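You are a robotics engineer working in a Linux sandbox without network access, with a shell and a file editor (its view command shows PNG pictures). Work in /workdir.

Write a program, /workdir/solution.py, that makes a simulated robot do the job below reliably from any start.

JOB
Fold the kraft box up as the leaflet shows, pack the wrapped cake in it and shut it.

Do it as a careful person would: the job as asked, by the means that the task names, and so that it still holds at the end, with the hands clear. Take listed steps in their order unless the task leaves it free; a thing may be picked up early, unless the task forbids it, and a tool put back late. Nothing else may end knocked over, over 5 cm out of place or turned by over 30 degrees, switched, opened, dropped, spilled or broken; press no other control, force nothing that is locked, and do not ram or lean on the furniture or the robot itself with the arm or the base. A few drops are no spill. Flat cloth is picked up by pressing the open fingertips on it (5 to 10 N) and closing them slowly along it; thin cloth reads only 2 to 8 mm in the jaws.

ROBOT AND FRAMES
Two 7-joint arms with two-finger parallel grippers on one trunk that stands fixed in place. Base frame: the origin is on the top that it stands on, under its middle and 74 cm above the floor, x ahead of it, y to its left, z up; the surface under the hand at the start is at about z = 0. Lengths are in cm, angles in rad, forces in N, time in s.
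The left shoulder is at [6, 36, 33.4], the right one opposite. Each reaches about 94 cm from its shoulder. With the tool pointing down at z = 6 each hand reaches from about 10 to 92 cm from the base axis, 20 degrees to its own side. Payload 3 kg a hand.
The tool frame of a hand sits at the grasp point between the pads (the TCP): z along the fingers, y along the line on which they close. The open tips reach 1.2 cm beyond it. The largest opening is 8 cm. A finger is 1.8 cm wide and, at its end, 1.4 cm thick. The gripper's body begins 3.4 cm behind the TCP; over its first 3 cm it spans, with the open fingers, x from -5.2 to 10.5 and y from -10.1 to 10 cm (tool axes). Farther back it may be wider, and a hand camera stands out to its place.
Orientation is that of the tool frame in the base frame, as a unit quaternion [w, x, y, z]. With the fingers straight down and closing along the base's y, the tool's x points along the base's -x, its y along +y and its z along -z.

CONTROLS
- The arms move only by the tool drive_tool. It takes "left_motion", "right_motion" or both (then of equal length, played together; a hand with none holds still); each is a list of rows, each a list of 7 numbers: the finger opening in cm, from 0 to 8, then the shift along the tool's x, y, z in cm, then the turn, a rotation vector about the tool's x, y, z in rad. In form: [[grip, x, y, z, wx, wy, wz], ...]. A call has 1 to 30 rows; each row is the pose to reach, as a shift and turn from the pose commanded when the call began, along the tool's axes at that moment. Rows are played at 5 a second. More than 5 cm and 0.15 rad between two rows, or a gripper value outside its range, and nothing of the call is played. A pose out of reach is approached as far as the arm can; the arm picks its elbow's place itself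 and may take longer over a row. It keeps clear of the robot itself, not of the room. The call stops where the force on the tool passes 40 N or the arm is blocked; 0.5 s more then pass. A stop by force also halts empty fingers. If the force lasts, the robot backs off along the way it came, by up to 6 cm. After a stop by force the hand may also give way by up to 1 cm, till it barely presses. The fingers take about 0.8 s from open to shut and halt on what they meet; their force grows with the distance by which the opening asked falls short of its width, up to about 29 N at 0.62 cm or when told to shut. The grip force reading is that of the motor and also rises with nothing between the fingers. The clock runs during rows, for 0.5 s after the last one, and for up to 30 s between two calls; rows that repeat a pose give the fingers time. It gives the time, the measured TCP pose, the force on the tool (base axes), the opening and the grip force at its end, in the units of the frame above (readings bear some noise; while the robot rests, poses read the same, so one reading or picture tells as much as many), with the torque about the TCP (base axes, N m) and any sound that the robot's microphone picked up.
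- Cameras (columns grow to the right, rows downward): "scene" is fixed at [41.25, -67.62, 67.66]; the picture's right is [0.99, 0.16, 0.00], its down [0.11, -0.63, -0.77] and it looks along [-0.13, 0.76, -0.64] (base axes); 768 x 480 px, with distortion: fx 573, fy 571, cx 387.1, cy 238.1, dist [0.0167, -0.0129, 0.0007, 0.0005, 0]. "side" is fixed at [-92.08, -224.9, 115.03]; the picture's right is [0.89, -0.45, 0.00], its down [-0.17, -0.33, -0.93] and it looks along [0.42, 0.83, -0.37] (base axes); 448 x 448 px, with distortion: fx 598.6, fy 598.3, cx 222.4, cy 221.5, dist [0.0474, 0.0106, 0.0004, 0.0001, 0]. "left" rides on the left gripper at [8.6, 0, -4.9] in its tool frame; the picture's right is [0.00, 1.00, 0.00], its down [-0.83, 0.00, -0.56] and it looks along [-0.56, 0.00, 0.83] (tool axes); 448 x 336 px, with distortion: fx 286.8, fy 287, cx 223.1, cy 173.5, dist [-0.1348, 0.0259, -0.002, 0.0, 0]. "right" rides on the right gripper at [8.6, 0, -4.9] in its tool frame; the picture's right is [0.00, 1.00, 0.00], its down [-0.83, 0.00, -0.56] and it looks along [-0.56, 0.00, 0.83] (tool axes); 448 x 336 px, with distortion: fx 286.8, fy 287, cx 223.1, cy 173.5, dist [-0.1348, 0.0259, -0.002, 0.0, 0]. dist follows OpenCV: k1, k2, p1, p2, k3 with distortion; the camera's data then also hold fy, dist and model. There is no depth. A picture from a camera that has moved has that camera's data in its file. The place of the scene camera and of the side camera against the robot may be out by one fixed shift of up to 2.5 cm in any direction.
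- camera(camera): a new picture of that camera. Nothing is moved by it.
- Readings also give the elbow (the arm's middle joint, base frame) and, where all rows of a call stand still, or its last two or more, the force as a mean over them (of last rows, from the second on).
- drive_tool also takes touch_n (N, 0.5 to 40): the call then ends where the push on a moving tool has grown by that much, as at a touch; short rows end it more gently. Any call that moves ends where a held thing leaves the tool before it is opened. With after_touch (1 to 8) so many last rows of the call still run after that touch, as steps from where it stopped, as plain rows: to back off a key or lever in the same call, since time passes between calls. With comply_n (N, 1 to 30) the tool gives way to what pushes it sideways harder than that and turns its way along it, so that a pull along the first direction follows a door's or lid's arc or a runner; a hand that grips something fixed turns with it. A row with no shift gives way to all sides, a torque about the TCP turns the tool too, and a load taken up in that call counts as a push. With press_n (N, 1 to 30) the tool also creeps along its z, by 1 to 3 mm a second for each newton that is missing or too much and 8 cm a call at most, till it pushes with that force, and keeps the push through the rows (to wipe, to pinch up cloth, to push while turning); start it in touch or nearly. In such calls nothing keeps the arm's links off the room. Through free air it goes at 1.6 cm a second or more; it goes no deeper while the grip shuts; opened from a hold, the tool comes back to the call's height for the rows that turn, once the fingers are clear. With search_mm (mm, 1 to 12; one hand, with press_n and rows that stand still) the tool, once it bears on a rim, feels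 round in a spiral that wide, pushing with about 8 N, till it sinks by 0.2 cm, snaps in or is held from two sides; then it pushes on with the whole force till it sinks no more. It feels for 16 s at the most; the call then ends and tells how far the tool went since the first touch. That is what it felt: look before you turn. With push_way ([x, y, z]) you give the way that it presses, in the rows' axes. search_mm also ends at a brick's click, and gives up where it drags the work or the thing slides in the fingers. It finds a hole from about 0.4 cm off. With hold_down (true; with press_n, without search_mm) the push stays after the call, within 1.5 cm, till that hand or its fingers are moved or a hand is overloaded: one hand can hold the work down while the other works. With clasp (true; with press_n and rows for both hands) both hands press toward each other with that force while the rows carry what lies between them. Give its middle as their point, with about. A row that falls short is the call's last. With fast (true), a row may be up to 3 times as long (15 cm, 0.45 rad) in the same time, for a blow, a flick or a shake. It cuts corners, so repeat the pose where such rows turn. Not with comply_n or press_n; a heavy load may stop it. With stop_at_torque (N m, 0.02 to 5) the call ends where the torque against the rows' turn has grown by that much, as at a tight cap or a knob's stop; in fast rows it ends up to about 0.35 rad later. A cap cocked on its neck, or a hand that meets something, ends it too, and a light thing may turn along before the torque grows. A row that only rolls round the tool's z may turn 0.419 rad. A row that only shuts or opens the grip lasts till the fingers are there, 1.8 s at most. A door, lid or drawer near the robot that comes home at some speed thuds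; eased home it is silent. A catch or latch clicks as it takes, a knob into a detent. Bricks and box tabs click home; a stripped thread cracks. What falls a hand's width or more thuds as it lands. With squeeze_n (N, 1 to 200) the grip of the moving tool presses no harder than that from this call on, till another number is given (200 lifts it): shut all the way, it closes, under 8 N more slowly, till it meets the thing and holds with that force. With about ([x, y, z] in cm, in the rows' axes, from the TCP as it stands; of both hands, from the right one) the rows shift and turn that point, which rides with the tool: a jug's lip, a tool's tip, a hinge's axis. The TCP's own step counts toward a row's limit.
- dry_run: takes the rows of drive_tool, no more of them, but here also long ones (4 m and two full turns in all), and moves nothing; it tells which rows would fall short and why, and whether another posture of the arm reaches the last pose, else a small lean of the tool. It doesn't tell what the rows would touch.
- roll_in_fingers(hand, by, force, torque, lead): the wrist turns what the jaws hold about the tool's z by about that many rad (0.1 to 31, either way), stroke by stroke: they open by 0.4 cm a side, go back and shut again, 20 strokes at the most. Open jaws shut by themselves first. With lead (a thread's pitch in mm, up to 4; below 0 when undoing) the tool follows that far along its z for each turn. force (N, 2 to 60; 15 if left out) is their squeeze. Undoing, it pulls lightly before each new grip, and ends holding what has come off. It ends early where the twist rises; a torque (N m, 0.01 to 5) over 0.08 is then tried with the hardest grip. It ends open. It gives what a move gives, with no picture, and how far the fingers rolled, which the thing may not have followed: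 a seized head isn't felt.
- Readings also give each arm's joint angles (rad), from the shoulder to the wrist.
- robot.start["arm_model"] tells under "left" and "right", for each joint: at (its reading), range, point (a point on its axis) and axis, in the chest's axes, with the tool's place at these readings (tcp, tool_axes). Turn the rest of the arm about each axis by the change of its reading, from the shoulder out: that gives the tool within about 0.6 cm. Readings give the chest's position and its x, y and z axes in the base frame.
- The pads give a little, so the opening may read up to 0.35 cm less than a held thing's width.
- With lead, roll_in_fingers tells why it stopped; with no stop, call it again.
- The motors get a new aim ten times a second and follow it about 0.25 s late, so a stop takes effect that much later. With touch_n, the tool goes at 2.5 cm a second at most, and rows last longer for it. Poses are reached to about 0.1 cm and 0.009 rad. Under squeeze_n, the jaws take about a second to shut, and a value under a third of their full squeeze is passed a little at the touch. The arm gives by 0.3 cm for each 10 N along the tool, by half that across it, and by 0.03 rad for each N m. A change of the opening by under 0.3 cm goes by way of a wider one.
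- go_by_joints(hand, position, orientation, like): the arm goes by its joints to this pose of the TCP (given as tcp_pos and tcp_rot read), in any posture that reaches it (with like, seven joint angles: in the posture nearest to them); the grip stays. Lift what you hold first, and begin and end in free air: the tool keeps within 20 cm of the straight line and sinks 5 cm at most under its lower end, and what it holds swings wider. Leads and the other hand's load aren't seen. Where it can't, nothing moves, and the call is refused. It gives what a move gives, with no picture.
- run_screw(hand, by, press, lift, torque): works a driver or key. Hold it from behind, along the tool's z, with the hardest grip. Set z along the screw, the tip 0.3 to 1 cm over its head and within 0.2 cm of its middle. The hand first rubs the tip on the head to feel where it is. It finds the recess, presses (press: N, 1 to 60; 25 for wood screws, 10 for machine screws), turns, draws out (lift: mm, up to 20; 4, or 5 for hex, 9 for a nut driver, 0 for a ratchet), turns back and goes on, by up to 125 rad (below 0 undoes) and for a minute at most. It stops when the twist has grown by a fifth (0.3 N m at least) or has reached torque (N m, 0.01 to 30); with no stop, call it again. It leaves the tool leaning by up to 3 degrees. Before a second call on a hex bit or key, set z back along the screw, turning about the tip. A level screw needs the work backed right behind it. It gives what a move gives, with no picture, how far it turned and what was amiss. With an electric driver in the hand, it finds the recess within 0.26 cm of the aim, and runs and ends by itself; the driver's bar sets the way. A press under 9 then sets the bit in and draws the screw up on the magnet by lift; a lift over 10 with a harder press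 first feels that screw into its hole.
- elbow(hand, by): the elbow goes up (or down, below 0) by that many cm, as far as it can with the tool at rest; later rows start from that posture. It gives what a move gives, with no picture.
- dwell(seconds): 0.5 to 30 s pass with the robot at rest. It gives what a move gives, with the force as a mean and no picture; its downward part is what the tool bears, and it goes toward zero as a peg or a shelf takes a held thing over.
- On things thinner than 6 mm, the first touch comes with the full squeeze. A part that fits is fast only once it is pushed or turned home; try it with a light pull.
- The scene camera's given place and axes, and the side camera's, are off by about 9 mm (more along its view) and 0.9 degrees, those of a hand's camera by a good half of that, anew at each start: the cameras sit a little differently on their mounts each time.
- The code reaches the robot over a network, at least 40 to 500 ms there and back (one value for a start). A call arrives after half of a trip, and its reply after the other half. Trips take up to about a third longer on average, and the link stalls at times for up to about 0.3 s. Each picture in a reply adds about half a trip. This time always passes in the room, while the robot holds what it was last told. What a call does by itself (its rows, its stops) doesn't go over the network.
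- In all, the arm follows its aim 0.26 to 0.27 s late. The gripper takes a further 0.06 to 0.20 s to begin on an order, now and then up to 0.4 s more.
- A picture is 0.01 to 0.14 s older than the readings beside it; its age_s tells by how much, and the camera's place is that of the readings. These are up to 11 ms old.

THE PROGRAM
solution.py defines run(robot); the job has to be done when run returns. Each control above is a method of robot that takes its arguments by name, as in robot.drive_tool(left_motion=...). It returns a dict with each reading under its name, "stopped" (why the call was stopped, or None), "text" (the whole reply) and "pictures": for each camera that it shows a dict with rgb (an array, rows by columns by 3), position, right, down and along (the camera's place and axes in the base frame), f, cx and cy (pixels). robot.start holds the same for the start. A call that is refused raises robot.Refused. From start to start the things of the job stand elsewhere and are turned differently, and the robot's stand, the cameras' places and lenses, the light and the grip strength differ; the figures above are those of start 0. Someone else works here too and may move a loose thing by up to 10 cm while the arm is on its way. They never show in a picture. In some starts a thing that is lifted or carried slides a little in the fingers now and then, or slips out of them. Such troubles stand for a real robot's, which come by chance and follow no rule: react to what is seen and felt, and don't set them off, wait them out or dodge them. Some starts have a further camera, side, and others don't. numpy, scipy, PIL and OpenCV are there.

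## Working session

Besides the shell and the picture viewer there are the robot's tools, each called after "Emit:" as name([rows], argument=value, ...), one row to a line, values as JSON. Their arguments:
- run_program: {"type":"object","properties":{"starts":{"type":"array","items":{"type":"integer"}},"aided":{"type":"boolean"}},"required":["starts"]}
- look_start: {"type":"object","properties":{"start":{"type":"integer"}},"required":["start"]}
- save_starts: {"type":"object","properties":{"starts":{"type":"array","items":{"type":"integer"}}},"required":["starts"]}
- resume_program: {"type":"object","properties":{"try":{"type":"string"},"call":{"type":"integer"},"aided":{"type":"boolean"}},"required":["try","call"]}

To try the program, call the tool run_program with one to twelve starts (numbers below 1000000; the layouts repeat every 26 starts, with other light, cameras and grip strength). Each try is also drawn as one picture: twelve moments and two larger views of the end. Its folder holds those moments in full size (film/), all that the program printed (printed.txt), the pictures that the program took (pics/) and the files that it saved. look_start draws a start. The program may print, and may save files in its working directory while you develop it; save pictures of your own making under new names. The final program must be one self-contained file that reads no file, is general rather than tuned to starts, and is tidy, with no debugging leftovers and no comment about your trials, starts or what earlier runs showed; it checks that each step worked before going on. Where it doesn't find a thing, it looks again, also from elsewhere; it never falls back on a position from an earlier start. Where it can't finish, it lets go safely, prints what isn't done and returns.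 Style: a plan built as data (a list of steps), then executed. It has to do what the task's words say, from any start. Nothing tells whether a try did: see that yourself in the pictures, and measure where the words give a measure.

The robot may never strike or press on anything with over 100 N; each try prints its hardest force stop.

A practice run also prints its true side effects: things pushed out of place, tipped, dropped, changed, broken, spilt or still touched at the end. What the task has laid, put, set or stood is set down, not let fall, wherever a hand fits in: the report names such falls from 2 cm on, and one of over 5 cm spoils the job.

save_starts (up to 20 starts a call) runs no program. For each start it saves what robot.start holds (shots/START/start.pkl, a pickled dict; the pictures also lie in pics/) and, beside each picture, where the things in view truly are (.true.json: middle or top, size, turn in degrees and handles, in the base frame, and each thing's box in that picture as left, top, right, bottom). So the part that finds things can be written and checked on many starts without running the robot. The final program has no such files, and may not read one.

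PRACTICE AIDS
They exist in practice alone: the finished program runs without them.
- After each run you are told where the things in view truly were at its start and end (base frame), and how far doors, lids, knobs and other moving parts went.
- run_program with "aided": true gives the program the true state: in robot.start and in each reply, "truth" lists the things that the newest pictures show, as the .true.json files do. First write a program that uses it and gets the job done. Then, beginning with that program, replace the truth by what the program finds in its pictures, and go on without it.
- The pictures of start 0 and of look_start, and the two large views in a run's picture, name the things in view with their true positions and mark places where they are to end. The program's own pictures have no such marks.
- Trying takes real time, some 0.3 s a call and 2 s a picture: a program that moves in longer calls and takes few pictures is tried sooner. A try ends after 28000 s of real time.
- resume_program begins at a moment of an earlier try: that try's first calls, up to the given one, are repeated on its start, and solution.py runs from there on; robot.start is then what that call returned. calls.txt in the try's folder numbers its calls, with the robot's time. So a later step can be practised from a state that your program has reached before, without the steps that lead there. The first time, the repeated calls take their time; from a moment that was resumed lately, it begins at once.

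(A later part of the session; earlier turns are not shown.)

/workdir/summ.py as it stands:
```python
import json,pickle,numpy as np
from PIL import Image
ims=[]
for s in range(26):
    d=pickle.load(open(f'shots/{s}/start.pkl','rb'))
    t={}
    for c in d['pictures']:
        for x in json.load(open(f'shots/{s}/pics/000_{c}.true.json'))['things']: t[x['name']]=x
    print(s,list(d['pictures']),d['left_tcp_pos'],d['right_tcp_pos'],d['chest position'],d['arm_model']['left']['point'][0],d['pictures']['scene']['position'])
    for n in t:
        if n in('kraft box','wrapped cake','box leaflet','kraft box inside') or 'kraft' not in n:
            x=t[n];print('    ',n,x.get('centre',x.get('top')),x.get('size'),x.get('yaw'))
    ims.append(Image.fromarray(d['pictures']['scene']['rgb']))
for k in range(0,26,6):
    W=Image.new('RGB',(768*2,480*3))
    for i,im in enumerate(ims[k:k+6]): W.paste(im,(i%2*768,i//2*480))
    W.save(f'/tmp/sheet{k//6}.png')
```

View /tmp/all.png

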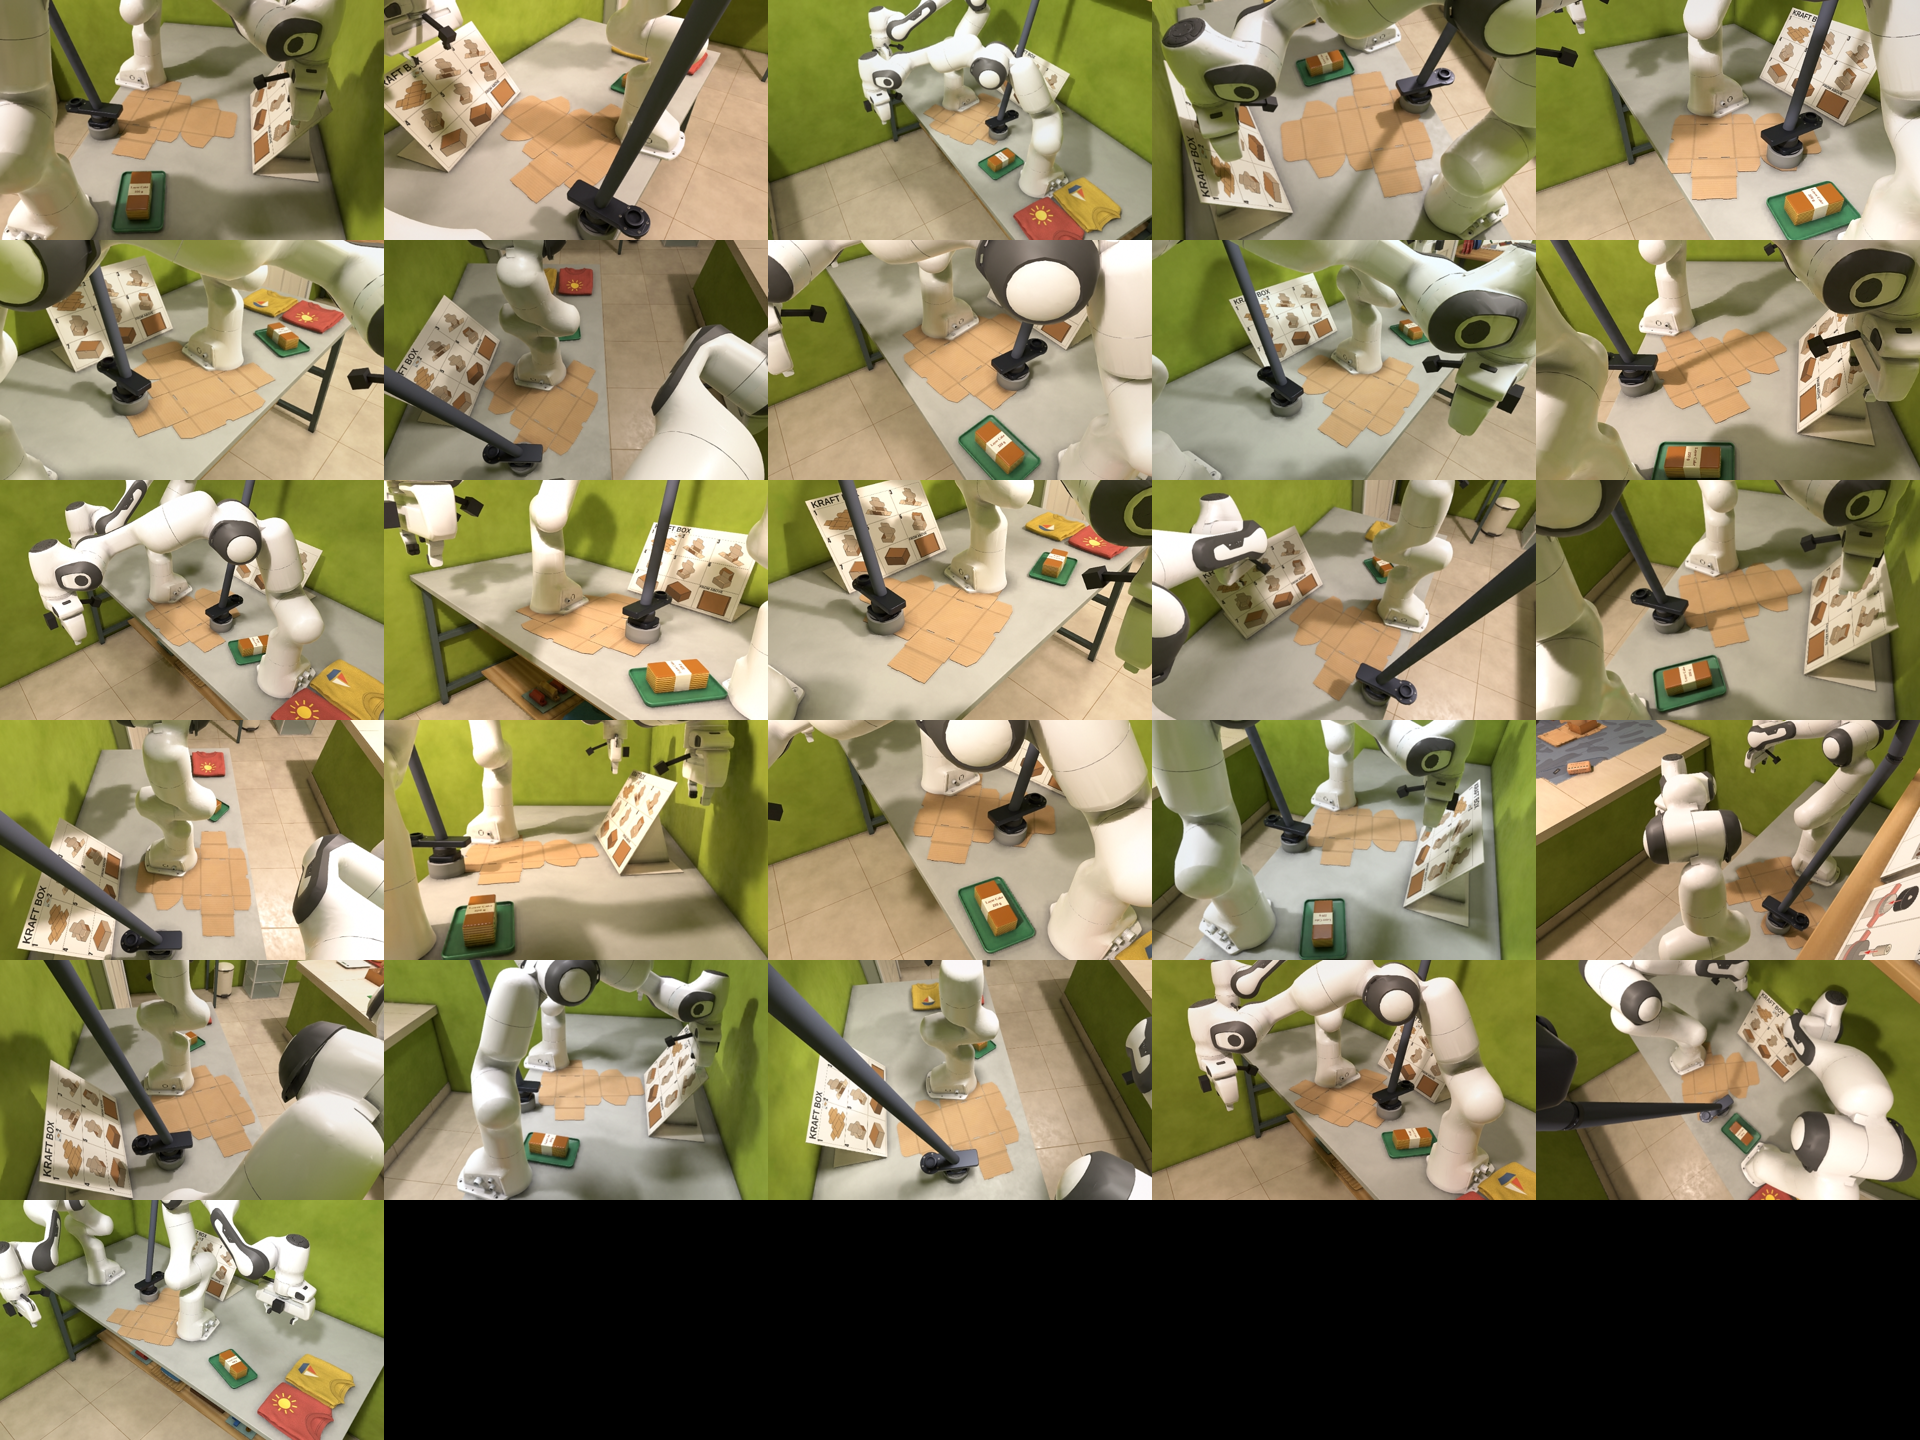

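```bash
cd /workdir && ls -la && cat lib1.py kin.py mk.py last.sh
```

```text
total 96
drwxr-xr-x  6 agent agent 4096 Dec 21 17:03 .
drwxr-xr-x 22 root  root  4096 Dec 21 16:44 ..
-rw-r--r--  1 agent agent 4220 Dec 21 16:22 e1.py
-rw-r--r--  1 agent agent 2653 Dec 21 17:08 e2.py
-rw-r--r--  1 agent agent 1580 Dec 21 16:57 e3.py
-rw-r--r--  1 agent agent 1215 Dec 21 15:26 geo.py
-rw-r--r--  1 agent agent 2524 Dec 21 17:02 kin.py
-rwxr-xr-x  1 agent agent  252 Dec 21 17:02 last.sh
-rw-r--r--  1 agent agent 2979 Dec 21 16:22 lib0.py
-rw-r--r--  1 agent agent 4128 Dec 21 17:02 lib1.py
-rw-r--r--  1 agent agent  446 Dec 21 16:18 mk.py
drwxr-xr-x  2 agent agent 4096 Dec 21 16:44 pics
drwxr-xr-x 31 agent agent 4096 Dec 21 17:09 runs
drwxr-xr-x 32 agent agent 4096 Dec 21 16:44 shots
-rw-r--r--  1 agent agent 9803 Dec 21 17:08 solution.py
drwxr-xr-x  3 agent agent 4096 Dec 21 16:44 start0
-rw-r--r--  1 agent agent  861 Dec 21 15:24 summ.py
-rw-r--r--  1 agent agent  905 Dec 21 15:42 vis.py
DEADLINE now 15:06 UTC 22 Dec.
WORKS: edge lift, closed fingers x-face vertical, TCP z 1.27-1.31 (settled on measured), over-push 0.35cm (~7N), arc about hinge -> wing carried to 68deg on its end face.
Crease: 68.5->32.2 rest; 89.2->43.3; 29.7->10; i.e. rest ~0.536*(peak-8.4); no recovery with time. Chain (side flap) lift works w/ outer face over-push .25, lost at ~53deg total when radius too large. Wing pinch across width fails.
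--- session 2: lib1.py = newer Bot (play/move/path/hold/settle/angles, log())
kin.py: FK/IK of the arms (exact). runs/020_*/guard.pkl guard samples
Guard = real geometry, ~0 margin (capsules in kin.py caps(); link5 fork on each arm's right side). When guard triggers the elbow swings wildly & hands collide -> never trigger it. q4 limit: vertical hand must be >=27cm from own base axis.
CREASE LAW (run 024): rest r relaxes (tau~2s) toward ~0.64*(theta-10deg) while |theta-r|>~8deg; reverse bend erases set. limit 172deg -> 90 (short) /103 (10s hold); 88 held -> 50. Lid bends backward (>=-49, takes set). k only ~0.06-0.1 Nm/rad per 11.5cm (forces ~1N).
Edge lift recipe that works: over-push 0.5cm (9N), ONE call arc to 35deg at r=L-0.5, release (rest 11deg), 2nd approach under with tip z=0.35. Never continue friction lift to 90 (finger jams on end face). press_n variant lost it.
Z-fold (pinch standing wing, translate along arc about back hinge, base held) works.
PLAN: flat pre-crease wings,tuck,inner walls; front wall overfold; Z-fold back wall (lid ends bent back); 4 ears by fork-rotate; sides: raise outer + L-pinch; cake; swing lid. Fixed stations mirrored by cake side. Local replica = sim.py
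import numpy as np, builtins
from scipy.spatial.transform import Rotation as Ro
A=np.array; rad=np.radians; deg=np.degrees
def q2R(q): return Ro.from_quat([q[1],q[2],q[3],q[0]]).as_matrix()
def R2q(R):
    q=Ro.from_matrix(R).as_quat(); return [float(q[3]),float(q[0]),float(q[1]),float(q[2])]
def rv(v): return Ro.from_rotvec(v).as_matrix()
def rz(a): return rv([0,0,a])
def ry(a): return rv([0,a,0])
def rx(a): return rv([a,0,0])
def logR(R): return Ro.from_matrix(R).as_rotvec()
def tool(z,x):
    z=A(z,float);z=z/np.linalg.norm(z);x=A(x,float);x=x-z*(x@z);x/=np.linalg.norm(x)
    return np.c_[x,np.cross(z,x),z]
_LOG=None
def log(*a):
    global _LOG
    if _LOG is None: _LOG=open('log.txt','w')
    builtins.print(*a,file=_LOG,flush=True)
SHORT={'front wall':'F','back wall':'B','left front ear':'lfe','right front ear':'rfe','left back ear':'lbe','right back ear':'rbe','left outer wall':'lo','left wall top':'lt','left inner wall':'li','right outer wall':'ro','right wall top':'rt','right inner wall':'ri','lid':'L','left lid wing':'lw','right lid wing':'rw','tuck flap':'T'}
class Bot:
    def __init__(s,robot):
        s.r=robot; s.last=robot.start; s.T={}
        s.cmd={h:s.pose(h) for h in('left','right')}
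        s.g={h:min(8,max(0,s.last[h+'_gripper_width'])) for h in('left','right')}
        s.got(robot.start)
    def got(s,r):
        if 'left_tcp_pos' in r: s.last=r
        tr=r.get('truth') or []
        s.fresh={x['name']:x for x in (tr['things'] if isinstance(tr,dict) else tr)}; s.T.update(s.fresh)
        for l in r.get('text','').split('\n'):
            if l and not l.startswith(('left_','right_','chest','time_s','right joints','left joints','truth','picture','stops so','hardest press','taken')): log('   !!',l[:220])
        return r
    def pose(s,h): return A(s.last[h+'_tcp_pos'],float),q2R(s.last[h+'_tcp_rot'])
    def force(s,h): return A(s.last[h+'_contact_force'],float)
    def sync(s,h): s.cmd[h]=s.pose(h)
    def play(s,paths,v=4.5,w=0.14,**kw):
        """paths: hand -> list of (p,R,g), equal lengths"""
        prev={h:(*s.cmd[h],s.g[h]) for h in paths}; rows={h:[] for h in paths}
        for i in range(len(next(iter(paths.values())))):
            nx={h:(A(P[i][0],float),prev[h][1] if P[i][1] is None else P[i][1],prev[h][2] if P[i][2] is None else P[i][2]) for h,P in paths.items()}
            d={h:logR(prev[h][1].T@nx[h][1]) for h in paths}
            n=int(max(1,*[np.ceil(np.linalg.norm(nx[h][0]-prev[h][0])/v-1e-6) for h in paths],*[np.ceil(np.linalg.norm(d[h])/w) for h in paths]))
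            for h in paths:
                (p,R,g),(q,Q,G)=prev[h],nx[h]
                rows[h]+=[(p+(q-p)*k/n,R@rv(d[h]*k/n),g+(G-g)*k/n) for k in range(1,n+1)]
            prev=nx
        N=len(next(iter(rows.values())))
        for i in range(0,N,30):
            a={}
            for h in rows:
                pc,Rc=s.cmd[h]
                a[h+'_motion']=[[float(np.clip(g,0,8)),*map(float,Rc.T@(p-pc)),*map(float,logR(Rc.T@R))] for p,R,g in rows[h][i:i+30]]
            r=s.got(s.r.drive_tool(**a,**kw))
            for h in rows: p,R,g=rows[h][i:i+30][-1]; s.cmd[h]=(p,R); s.g[h]=g
            if r['stopped'] or 'out of reach' in r['text']:
                for h in rows: s.sync(h)
                return False
        return True
    def move(s,h,p,R=None,g=None,**kw): return s.play({h:[(p,R,g)]},**kw)
    def path(s,h,P,**kw): return s.play({h:[(*x,None,None)[:3] for x in P]},**kw)
    def grip(s,h,g,**kw): return s.move(h,*s.cmd[h],g,**kw)
    def settle(s,h,p,R,tol=0.025,n=4):
        for k in range(n):
            q,Q=s.pose(h)
            if np.abs(q-p).max()<2*tol and abs(q[2]-p[2])<tol: break
            s.sync(h); s.path(h,[(p,R)]*2)
        s.sync(h)
    def hold(s,h,p,R,g=0,f=20):
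        s.move(h,p+[0,0,6],R,g); s.sync(h); s.move(h,p+[0,0,1.9],R); s.sync(h); s.move(h,p+[0,0,1.0],R,v=0.2,touch_n=4)
        s.move(h,s.cmd[h][0],press_n=f,hold_down=True)
    def angles(s): return ' '.join('%s=%.1f'%(SHORT[n[10:]],x['now']) for n,x in s.fresh.items() if n[10:] in SHORT and abs(x['now'])>0.3)
    def look(s,c): return s.got(s.r.camera(camera=c))
JP=A([[0,0,33.4],[0,0,33.4],[0,0,65.0],[8.25,0,65.0],[0,0,103.4],[0,0,103.4],[-8.8,0,114.1]])
QLO=A([-2.862,-1.728,-2.862,0.105,-2.862,-0.576,-3.648]); QHI=A([2.862,1.728,2.862,3.037,2.862,3.124,2.077])
SIDE={'left':1,'right':-1}
def frames(h,q):
    """world rotation and origin of each link (origin = joint point), and the TCP"""
    s=SIDE[h]; R=np.eye(3); p=A([6,36.*s,33.4]); out=[]; prev=JP[0]
    for i in range(7):
        p=p+R@(JP[i]-prev); prev=JP[i]
        if i%2: c,n=np.cos(q[i]),np.sin(q[i]); R=R@A([[c,0,n],[0,1,0],[-n,0,c]]); ax=R[:,1]
        else: c,n=np.cos(q[i]),-s*np.sin(q[i]); R=R@A([[c,-n,0],[n,c,0],[0,0,1]]); ax=-s*R[:,2]
        out.append((p,R,ax))
    return out,p+10*R[:,2],R
def jac(h,q):
    F,p,R=frames(h,q); ax=A([f[2] for f in F]); o=A([f[0] for f in F])
    return np.r_[np.cross(ax,p-o).T,30*ax.T],p,R
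def ik(h,p,R,q0,home=None,n=60,gain=0.3):
    q=A(q0,float)
    for k in range(n):
        J,pp,RR=jac(h,q); e=np.r_[p-pp,30*logR(R@RR.T)]; ne=np.linalg.norm(e)
        if ne>10: e*=10/ne
        Ji=J.T@np.linalg.inv(J@J.T+0.5*np.eye(6)); dq=Ji@e
        if home is not None and k<n-8: dq+=gain*(np.eye(7)-Ji@J)@(home-q)
        elif ne<0.005: break
        q=np.clip(q+dq,QLO,QHI)
    return q,ne
def seed(h,p,R):
    s=SIDE[h]; w=p-20.7*R[:,2]; a=np.arctan2(w[1]-36*s,w[0]-6); yaw=np.arctan2(-R[1,0]+0,-R[0,0])
    yaw=np.arctan2(-R[0,1],R[1,1]) if abs(R[2,1])<0.5 else yaw
    q7=(-s*(a-yaw)+0.785+np.pi)%(2*np.pi)-np.pi-0.785
    return A([-s*a,0,0,2.5,0,0.7,np.clip(q7,QLO[6],QHI[6])])
def caps(h,q):
    F,p,R=frames(h,q); T=lambda *x:p+R@A(x); w=F[4][0]; R5=F[4][1]
    return dict(axis=(T(0,0,-13),T(0,0,-25),4.4),palm=(T(0,-8,-6),T(0,8,-6),3.0),l6=(T(0,0,-20.7),w,4.7),
      fork=(w+R5@[0,-8,0],w+R5@[0,-7,-12],5.),fore=(w+R5@[0,0,-22],F[3][0],6.5),cam=(T(4,0,-8),T(9.8,0,-6.6),1.9),box=(T(-3.6,0,-6.2),T(-3.6,0,-8),2.2),fing=(T(0,0,0),T(0,0,-4),1.7),upper=(F[0][0],F[2][0],6.5))
def segd(a,b,c,d):
    u=b-a;v=d-c;w=a-c; uu,uv,vv,uw,vw=u@u,u@v,v@v,u@w,v@w; D=uu*vv-uv*uv
    s=np.clip((uv*vw-vv*uw)/D,0,1) if D>1e-9 else 0.; t=np.clip((uv*s+vw)/vv,0,1); s=np.clip((uv*t-uw)/uu,0,1)
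    return np.linalg.norm(w+s*u-t*v)
def gap(ql,qr):
    L,R=caps('left',ql),caps('right',qr)
    return min((round(segd(a[0],a[1],c[0],c[1])-a[2]-c[2],1),k,m) for k,a in L.items() for m,c in R.items())
def goto(b,h,p,R):
    q0=seed(h,p,R); q,e=ik(h,A(p,float),R,q0,q0)
    b.got(b.r.go_by_joints(hand=h,position=list(map(float,p)),orientation=R2q(R),like=list(map(float,q)))); b.sync(h)
import sys,glob,pickle
tab={}
for f in glob.glob('shots/*/start.pkl'):
    d=pickle.load(open(f,'rb')); tab[round(float(d['pictures']['scene']['position'][0]*1000+d['pictures']['scene']['position'][1]),1)]=int(f.split('/')[1])
s=''.join(open(f).read()+'\n' for f in sys.argv[1:])
s+=f'''
def which(robot):
    p=robot.start['pictures']['scene']['position']; return {tab!r}.get(round(float(p[0]*1000+p[1]),1))
'''
open('solution.py','w').write(s)
#!/bin/bash
# prints the logs of the newest run
n=$(ls runs | sed 's/_.*//' | sort -n | tail -1); for d in runs/${n}_*; do echo "== $d"; sed 's/np.float64(\([-0-9.]*\))/\1/g' $d/log.txt | cut -c1-${1:-190}; tail -n 8 $d/printed.txt | cut -c1-200; done
```

```bash
cd /workdir && cat e2.py && cat vis.py && python3 summ.py
```

```text
def run(robot):
    b=Bot(robot)
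    c=A([18.1,8.8,0]); B=rz(rad(-58.6)); W=lambda u,v,z:c+B@A([u,v,z])
    def st(tag,h='right'): log(tag,np.round(B.T@(b.pose(h)[0]-c),2).tolist(),(B.T@b.force(h)).round(1).tolist(),'|',b.angles(),'t=%.0f'%b.last['time_s'])
    b.play({'right':[([38,-18,20],None,0)],'left':[([40,25,28],None,0)]})
    RL=B@tool([0,0,-1],[-1,0,0])
    goto(b,'left',W(-6.8,24,12),RL); b.hold('left',W(-6.8,24,0),RL,g=5,f=20); st('hold','left')
    v=20.6; R=B@tool([0,0,-1],[1,0,0]); off=0.9
    goto(b,'right',W(12,v-4,12),R); b.move('right',W(14.6+off,v,6),R,0); b.look('right')
    now=lambda:b.T['kraft box right lid wing']['now']
    def at(a,r,s=1): a=rad(a); return (W(7.75+s*off+r*np.cos(a)+0.1*s*np.sin(a),v,1.33+r*np.sin(a)-0.1*s*np.cos(a)),)
    for k in range(3):
        b.move('right',W(14.5+off,v,2));b.settle('right',W(14.4+off,v,1.5),R,n=1);b.settle('right',W(14.4+off,v,1.28),R); st('ready')
        b.move('right',W(14.1+off-0.5,v,1.28),v=0.3); st('push')
        b.path('right',[(at(a,5.85)[0]+[0,0,0.06],) for a in np.linspace(0,35,6)[1:]]); st('arc')
        b.move('right',W(14.6+off,v,5)); st('rel')
        if now()>8: break
    else: return
    b.move('right',W(14.6+off,v,1.6))
    b.path('right',[at(a,6.4-2*min(1,a/40)) for a in np.linspace(4,60,10)]); st('f60')
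    side=1; cur=60
    for a,hold in ((90,0),(90,8),(35,0),(25,0),(10,0),(10,8),(1,0),(60,0),(90,0),(130,0),(178,0),(180,8),(70,0),(45,0),(1,0),(90,0)):
        s=1 if a>now() or (side==1 and a>=cur) else -1
        if s!=side:
            r0=now(); p=b.cmd['right'][0]; q=at(r0-s*18,4.5,s)[0]; q1=at(r0-s*18,7.8,s)[0]; p1=at(cur,7.8,side)[0]
            b.path('right',[(p1,),([*p1[:2],9],),([*q1[:2],9],),(q1,),(q,)]); cur=r0-s*18; side=s
        b.path('right',[at(x,4.5,s) for x in np.linspace(cur,a,2+int(abs(a-cur)/12))[1:]])
        if hold: b.got(robot.dwell(seconds=hold))
        st('to %d hold %d'%(a,hold))
        cur=max(5,0.5*a-14) if s==1 else max(a+15,0.55*a+45)
        b.path('right',[at(x,4.5,s) for x in np.linspace(a,cur,2+int(abs(a-cur)/15))[1:]]); st('    rel')
    r0=now()
    b.path('right',[at(cur,8),(W(13,v,12),)])
    b.move('left',b.cmd['left'][0]+[0,0,8]); RL=B@tool([0,0,-1],[0,-1,0]); goto(b,'left',W(-3,0,12),RL); b.hold('left',W(-3,2.5,0),RL,g=5,f=20)
    a=rad(55); R=B@tool([-np.cos(a),0,-np.sin(a)],[0,-1,0]); P=lambda r:W(7.75+r*np.cos(a),v,0.1+r*np.sin(a))
    goto(b,'right',P(12),R); b.move('right',P(5),R,5); b.grip('right',0); st('pinch')
    for t in (15,30,45,60):
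        b.move('right',P(5)+B@A([0,7.2*(np.cos(rad(t))-1),7.2*np.sin(rad(t))]),v=1); st('Z%d'%t)
    b.grip('right',6); st('open')
import numpy as np, cv2, json
from PIL import Image
def load(p):
    d=json.load(open(p+'.json')); d['rgb']=np.array(Image.open(p+'.png').convert('RGB')); return d
def project(cam,P):
    P=np.asarray(P,float); X=(P-np.array(cam['position']))@np.array([cam['right'],cam['down'],cam['along']]).T
    z=np.maximum(X[...,2],1e-3); x=X[...,0]/z; y=X[...,1]/z; k1,k2,p1,p2,k3=cam['dist']; r2=np.minimum(x*x+y*y,2.5); k=1+k1*r2+k2*r2*r2+k3*r2**3
    xd=x*k+2*p1*x*y+p2*(r2+2*x*x); yd=y*k+p1*(r2+2*y*y)+2*p2*x*y
    return np.stack([cam['f']*xd+cam['cx'],cam['fy']*yd+cam['cy']],-1)
def ortho(cam,c,yaw,ur,vr,res=0.04,z=0.2):
    u=np.arange(ur[0],ur[1],res); v=np.arange(vr[1],vr[0],-res); U,V=np.meshgrid(u,v)
    P=np.stack([c[0]+U*np.cos(yaw)-V*np.sin(yaw),c[1]+U*np.sin(yaw)+V*np.cos(yaw),0*U+z],-1)
    m=project(cam,P).astype(np.float32)
    return cv2.remap(cam['rgb'],m[...,0],m[...,1],cv2.INTER_CUBIC)
0 ['scene', 'right', 'left', 'side'] [55.55, 34.0, 29.71] [58.24, -7.57, 24.21] [0.0, -0.0, 33.4] [6.0, 36.0, 0.0] [ 41.25 -67.62  67.66]
     kraft box [13.4, 13.0, 0.1] [17.1, 12.2, 0.2] -93.0
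     wrapped cake [21.4, -25.2, 2.7] [5.6, 12.5, 4.6] 12.0
     kraft box inside [13.8, 13.0, 0.2] [13.2, 9.6] -93.0
     box leaflet [60.4, 10.8, 13.3] [42.0, 19.3, 26.5] -88.0
1 ['scene', 'right', 'left', 'side'] [48.53, -0.83, 32.57] [6.9, -77.97, 33.39] [0.01, -0.0, 33.39] [6.0, 36.0, 0.0] [-14.77  30.36  65.26]
     kraft box [18.3, -20.4, 0.1] [17.1, 12.2, 0.2] -99.0
     wrapped cake [15.3, -58.3, 2.7] [5.6, 12.5, 4.6] 89.0
     kraft box inside [18.7, -20.4, 0.2] [13.2, 9.6] -99.0
     box leaflet [57.8, -8.9, 13.3] [42.0, 19.3, 26.5] -77.0
     red t-shirt [9.0, -89.3, 1.1] None None
     cake tray [15.3, -58.3, 0.6] [13.0, 19.0, 1.2] 89.0
     yellow t-shirt [30.0, -89.3, 1.1] None None
2 ['scene', 'right', 'left', 'side'] [56.32, -11.36, 27.54] [39.7, -48.63, 30.82] [0.01, -0.02, 33.4] [6.0, 36.0, 0.0] [ 82.69  99.8  111.81]
     kraft box [11.3, -17.8, 0.1] [17.1, 12.2, 0.2] 115.0
     wrapped cake [11.5, 18.1, 2.7] [5.6, 12.5, 4.6] 95.0
     kraft box inside [10.9, -18.0, 0.2] [13.2, 9.6] 115.0
3 ['scene', 'right', 'left', 'side'] [54.74, 11.76, 24.5] [58.21, -38.35, 27.26] [0.01, -0.0, 33.41] [6.0, 36.0, 0.0] [42.67 54.14 84.37]
     kraft box [13.9, 5.8, 0.1] [17.1, 12.2, 0.2] -97.0
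     wrapped cake [24.5, -24.1, 2.7] [5.6, 12.5, 4.6] -86.0
     kraft box inside [14.3, 5.8, 0.2] [13.2, 9.6] -97.0
     box leaflet [60.0, 5.9, 13.3] [42.0, 19.3, 26.5] -81.0
     yellow t-shirt [30.0, -59.3, 1.1] None None
4 ['scene', 'right', 'left', 'side'] [56.02, -9.71, 31.36] [39.36, -54.43, 29.64] [0.0, 0.01, 33.42] [6.0, 36.0, 0.0] [50.1  52.65 60.57]
     kraft box [13.6, -17.1, 0.1] [17.1, 12.2, 0.2] 62.0
     wrapped cake [6.4, 18.5, 2.7] [5.6, 12.5, 4.6] 79.0
     kraft box inside [13.3, -16.9, 0.2] [13.2, 9.6] 62.0
5 ['scene', 'right', 'left', 'side'] [6.89, 77.97, 32.06] [62.2, 6.55, 26.68] [0.01, 0.01, 33.39] [6.0, 36.0, 0.0] [ 60.3  -39.09  63.36]
     kraft box [13.3, 17.0, 0.1] [17.1, 12.2, 0.2] 72.0
     wrapped cake [15.7, 59.2, 2.7] [5.6, 12.5, 4.6] -117.0
     kraft box inside [12.9, 17.2, 0.2] [13.2, 9.6] 72.0
     red t-shirt [16.0, 84.3, 1.1] None None
     yellow t-shirt [-5.0, 84.3, 1.1] None None
     cake tray [15.7, 59.2, 0.6] [13.0, 19.0, 1.2] -117.0
6 ['scene', 'right', 'left', 'side'] [6.88, 77.97, 30.97] [55.36, 8.43, 33.78] [0.01, -0.02, 33.41] [6.0, 36.0, 0.0] [ 20.55 -18.87  90.9 ]
     kraft box [9.5, 19.4, 0.1] [17.1, 12.2, 0.2] 60.0
     wrapped cake [12.0, 62.5, 2.7] [5.6, 12.5, 4.6] -174.0
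     kraft box inside [9.2, 19.6, 0.2] [13.2, 9.6] 60.0
     cake tray [12.0, 62.5, 0.6] [13.0, 19.0, 1.2] -174.0
     red t-shirt [16.0, 94.3, 1.1] None None
     yellow t-shirt [-5.0, 94.3, 1.1] None None
7 ['scene', 'right', 'left', 'side'] [54.88, -11.08, 31.36] [34.76, -49.21, 31.34] [-0.02, -0.0, 33.39] [6.0, 36.0, 0.0] [48.1  45.02 73.53]
     kraft box [10.7, -17.4, 0.1] [17.1, 12.2, 0.2] 100.0
     wrapped cake [19.2, 17.6, 2.7] [5.6, 12.5, 4.6] -173.0
     kraft box inside [10.3, -17.5, 0.2] [13.2, 9.6] 100.0
8 ['scene', 'right', 'left', 'side'] [6.87, 77.99, 33.44] [50.65, 8.71, 27.13] [0.01, -0.01, 33.4] [6.0, 36.0, 0.0] [ 52.19 -28.21  62.92]
     kraft box [18.6, 23.5, 0.1] [17.1, 12.2, 0.2] 94.0
     wrapped cake [8.6, 69.0, 2.7] [5.6, 12.5, 4.6] -117.0
     kraft box inside [18.2, 23.5, 0.2] [13.2, 9.6] 94.0
     cake tray [8.6, 69.0, 0.6] [13.0, 19.0, 1.2] -117.0
     yellow t-shirt [0.0, 99.3, 1.1] None None
     red t-shirt [21.0, 99.3, 1.1] None None
9 ['scene', 'right', 'left', 'side'] [49.25, 26.66, 26.79] [54.41, -22.88, 27.41] [-0.01, -0.0, 33.41] [6.0, 36.0, 0.0] [ 33.1  -65.65  64.87]
     kraft box [18.1, 8.8, 0.1] [17.1, 12.2, 0.2] -59.0
     wrapped cake [21.5, -27.0, 2.7] [5.6, 12.5, 4.6] -89.0
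     kraft box inside [18.4, 9.1, 0.2] [13.2, 9.6] -59.0
     box leaflet [59.7, 2.7, 13.3] [42.0, 19.3, 26.5] -99.0
     cake tray [21.5, -27.0, 0.6] [13.0, 19.0, 1.2] -89.0
10 ['scene', 'right', 'left', 'side'] [60.45, -1.59, 29.61] [38.12, -39.33, 24.57] [-0.01, -0.0, 33.41] [6.0, 36.0, 0.0] [77.53 76.04 90.1 ]
     kraft box [9.9, -14.8, 0.1] [17.1, 12.2, 0.2] 87.0
     wrapped cake [0.3, 20.0, 2.7] [5.6, 12.5, 4.6] -116.0
     kraft box inside [9.5, -14.7, 0.2] [13.2, 9.6] 87.0
11 ['scene', 'right', 'left', 'side'] [55.75, -6.55, 33.3] [37.99, -54.41, 25.39] [0.0, 0.01, 33.4] [6.0, 36.0, 0.0] [74.58 46.62 46.36]
     kraft box [8.7, -18.4, 0.1] [17.1, 12.2, 0.2] 98.0
     wrapped cake [13.9, 19.2, 2.7] [5.6, 12.5, 4.6] -124.0
     kraft box inside [8.3, -18.4, 0.2] [13.2, 9.6] 98.0
12 ['scene', 'right', 'left', 'side'] [6.9, 77.98, 33.62] [58.75, 6.68, 28.78] [-0.01, 0.0, 33.41] [6.0, 36.0, 0.0] [ 61.99 -33.42  61.19]
     kraft box [12.6, 15.0, 0.1] [17.1, 12.2, 0.2] 104.0
     wrapped cake [18.3, 59.0, 2.7] [5.6, 12.5, 4.6] -164.0
     kraft box inside [12.2, 14.9, 0.2] [13.2, 9.6] 104.0
     yellow t-shirt [0.0, 89.3, 1.1] None None
     red t-shirt [21.0, 89.3, 1.1] None None
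     cake tray [18.3, 59.0, 0.6] [13.0, 19.0, 1.2] -164.0
13 ['scene', 'right', 'left', 'side'] [55.19, -9.3, 23.44] [6.9, -77.95, 34.2] [0.0, 0.01, 33.4] [6.0, 36.0, 0.0] [-0.8  28.55 78.15]
     kraft box [13.1, -14.9, 0.1] [17.1, 12.2, 0.2] -96.0
     wrapped cake [20.2, -59.1, 2.7] [5.6, 12.5, 4.6] -130.0
     kraft box inside [13.5, -14.9, 0.2] [13.2, 9.6] -96.0
     box leaflet [57.1, -17.8, 13.3] [42.0, 19.3, 26.5] -106.0
     red t-shirt [9.0, -89.3, 1.1] None None
     cake tray [20.2, -59.1, 0.6] [13.0, 19.0, 1.2] -130.0
     yellow t-shirt [30.0, -89.3, 1.1] None None
14 ['scene', 'right', 'left', 'side'] [42.51, 54.41, 27.13] [48.47, 2.23, 31.77] [0.01, -0.01, 33.4] [6.0, 36.0, 0.0] [ 39.46 -51.38  72.38]
     kraft box [10.5, 17.8, 0.1] [17.1, 12.2, 0.2] -57.0
     wrapped cake [15.6, -18.3, 2.7] [5.6, 12.5, 4.6] 125.0
     kraft box inside [10.9, 18.0, 0.2] [13.2, 9.6] -57.0
     box leaflet [54.1, 15.6, 13.3] [42.0, 19.3, 26.5] -86.0
15 ['scene', 'right', 'left', 'side'] [6.87, 77.97, 28.86] [48.41, 3.01, 30.08] [0.0, -0.02, 33.39] [6.0, 36.0, 0.0] [ 11.66 -20.27  87.89]
     kraft box [20.3, 26.8, 0.1] [17.1, 12.2, 0.2] 88.0
     wrapped cake [19.1, 66.3, 2.7] [5.6, 12.5, 4.6] -131.0
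     kraft box inside [19.9, 26.8, 0.2] [13.2, 9.6] 88.0
     cake tray [19.1, 66.3, 0.6] [13.0, 19.0, 1.2] -131.0
     yellow t-shirt [0.0, 99.3, 1.1] None None
     red t-shirt [21.0, 99.3, 1.1] None None
16 ['scene', 'right', 'left', 'side'] [50.87, 37.42, 27.08] [68.07, -9.85, 24.77] [0.0, 0.01, 33.4] [6.0, 36.0, 0.0] [ 43.55 -85.2   37.21]
     kraft box [12.8, 15.9, 0.1] [17.1, 12.2, 0.2] -79.0
     wrapped cake [20.6, -29.4, 2.7] [5.6, 12.5, 4.6] 15.0
     kraft box inside [13.2, 15.9, 0.2] [13.2, 9.6] -79.0
     box leaflet [56.9, 21.4, 13.3] [42.0, 19.3, 26.5] -80.0
17 ['scene', 'right', 'left', 'side'] [65.73, -4.01, 23.69] [43.74, -50.85, 23.69] [-0.0, -0.01, 33.4] [6.0, 36.0, 0.0] [49.22 56.53 68.57]
     kraft box [7.9, -18.2, 0.1] [17.1, 12.2, 0.2] 51.0
     wrapped cake [20.0, 21.1, 2.7] [5.6, 12.5, 4.6] 172.0
     kraft box inside [7.6, -18.0, 0.2] [13.2, 9.6] 51.0
18 ['scene', 'right', 'left', 'side'] [47.87, 47.13, 27.28] [48.51, 1.32, 25.92] [-0.0, -0.0, 33.4] [6.0, 36.0, 0.0] [ 49.19 -63.73  71.  ]
     kraft box [13.2, 18.0, 0.1] [17.1, 12.2, 0.2] -74.0
     wrapped cake [26.5, -28.6, 2.7] [5.6, 12.5, 4.6] -156.0
     kraft box inside [13.6, 18.1, 0.2] [13.2, 9.6] -74.0
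     box leaflet [56.1, 7.7, 13.3] [42.0, 19.3, 26.5] -89.0
19 ['scene', 'right', 'left', 'side'] [48.46, 2.3, 30.95] [45.62, -49.33, 32.13] [-0.01, -0.02, 33.41] [6.0, 36.0, 0.0] [-24.99  65.63 114.13]
     kraft box [12.6, -16.9, 0.1] [17.1, 12.2, 0.2] 56.0
     wrapped cake [20.5, 22.7, 2.7] [5.6, 12.5, 4.6] 5.0
     kraft box inside [12.2, -16.7, 0.2] [13.2, 9.6] 56.0
20 ['scene', 'right', 'left', 'side'] [6.89, 77.98, 23.97] [66.03, 1.12, 30.41] [-0.01, 0.01, 33.42] [6.0, 36.0, 0.0] [  1.59 -39.15  77.62]
     kraft box [19.0, 20.9, 0.1] [17.1, 12.2, 0.2] 101.0
     wrapped cake [12.1, 62.0, 2.7] [5.6, 12.5, 4.6] 121.0
     kraft box inside [18.6, 20.8, 0.2] [13.2, 9.6] 101.0
     yellow t-shirt [0.0, 89.3, 1.1] None None
     cake tray [12.1, 62.0, 0.6] [13.0, 19.0, 1.2] 121.0
     red t-shirt [21.0, 89.3, 1.1] None None
21 ['scene', 'right', 'left', 'side'] [44.02, 43.61, 34.21] [61.55, -4.38, 27.94] [0.0, 0.0, 33.4] [6.0, 36.0, 0.0] [  35.88 -100.36   78.59]
     kraft box [16.6, 16.6, 0.1] [17.1, 12.2, 0.2] -82.0
     wrapped cake [15.8, -23.0, 2.7] [5.6, 12.5, 4.6] 86.0
     kraft box inside [17.0, 16.7, 0.2] [13.2, 9.6] -82.0
     box leaflet [58.8, 9.3, 13.3] [42.0, 19.3, 26.5] -90.0
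22 ['scene', 'right', 'left', 'side'] [6.9, 77.99, 25.22] [55.45, 7.63, 32.19] [0.0, 0.01, 33.41] [6.0, 36.0, 0.0] [  1.06 -20.59  90.51]
     kraft box [10.7, 18.4, 0.1] [17.1, 12.2, 0.2] 100.0
     wrapped cake [15.7, 58.2, 2.7] [5.6, 12.5, 4.6] -150.0
     kraft box inside [10.3, 18.3, 0.2] [13.2, 9.6] 100.0
     red t-shirt [16.0, 94.3, 1.1] None None
     yellow t-shirt [-5.0, 94.3, 1.1] None None
     cake tray [15.7, 58.2, 0.6] [13.0, 19.0, 1.2] -150.0
23 ['scene', 'right', 'left', 'side'] [59.33, -6.58, 25.49] [41.75, -52.55, 27.8] [-0.0, 0.0, 33.4] [6.0, 36.0, 0.0] [74.75 76.91 75.98]
     kraft box [12.8, -19.0, 0.1] [17.1, 12.2, 0.2] 109.0
     wrapped cake [5.7, 18.6, 2.7] [5.6, 12.5, 4.6] 64.0
     kraft box inside [12.4, -19.1, 0.2] [13.2, 9.6] 109.0
24 ['scene', 'right', 'left', 'side'] [39.62, 44.43, 28.62] [48.5, 1.19, 25.92] [-0.02, 0.01, 33.4] [6.0, 36.0, 0.0] [ -3.51 -12.36 102.53]
     kraft box [2.2, 19.7, 0.1] [17.1, 12.2, 0.2] -118.0
     wrapped cake [1.3, -17.2, 2.7] [5.6, 12.5, 4.6] 12.0
     kraft box inside [2.5, 19.6, 0.2] [13.2, 9.6] -118.0
     box leaflet [46.6, 12.3, 13.3] [42.0, 19.3, 26.5] -86.0
25 ['scene', 'right', 'left', 'side'] [6.88, 77.99, 32.17] [63.71, 6.49, 27.3] [-0.01, -0.0, 33.39] [6.0, 36.0, 0.0] [ 95.4  113.39 101.09]
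     kraft box [14.1, 18.3, 0.1] [17.1, 12.2, 0.2] 113.0
     wrapped cake [12.8, 64.7, 2.7] [5.6, 12.5, 4.6] 161.0
     kraft box inside [13.7, 18.2, 0.2] [13.2, 9.6] 113.0
     cake tray [12.8, 64.7, 0.6] [13.0, 19.0, 1.2] 161.0
     red t-shirt [16.0, 94.3, 1.1] None None
     yellow t-shirt [-5.0, 94.3, 1.1] None None
```

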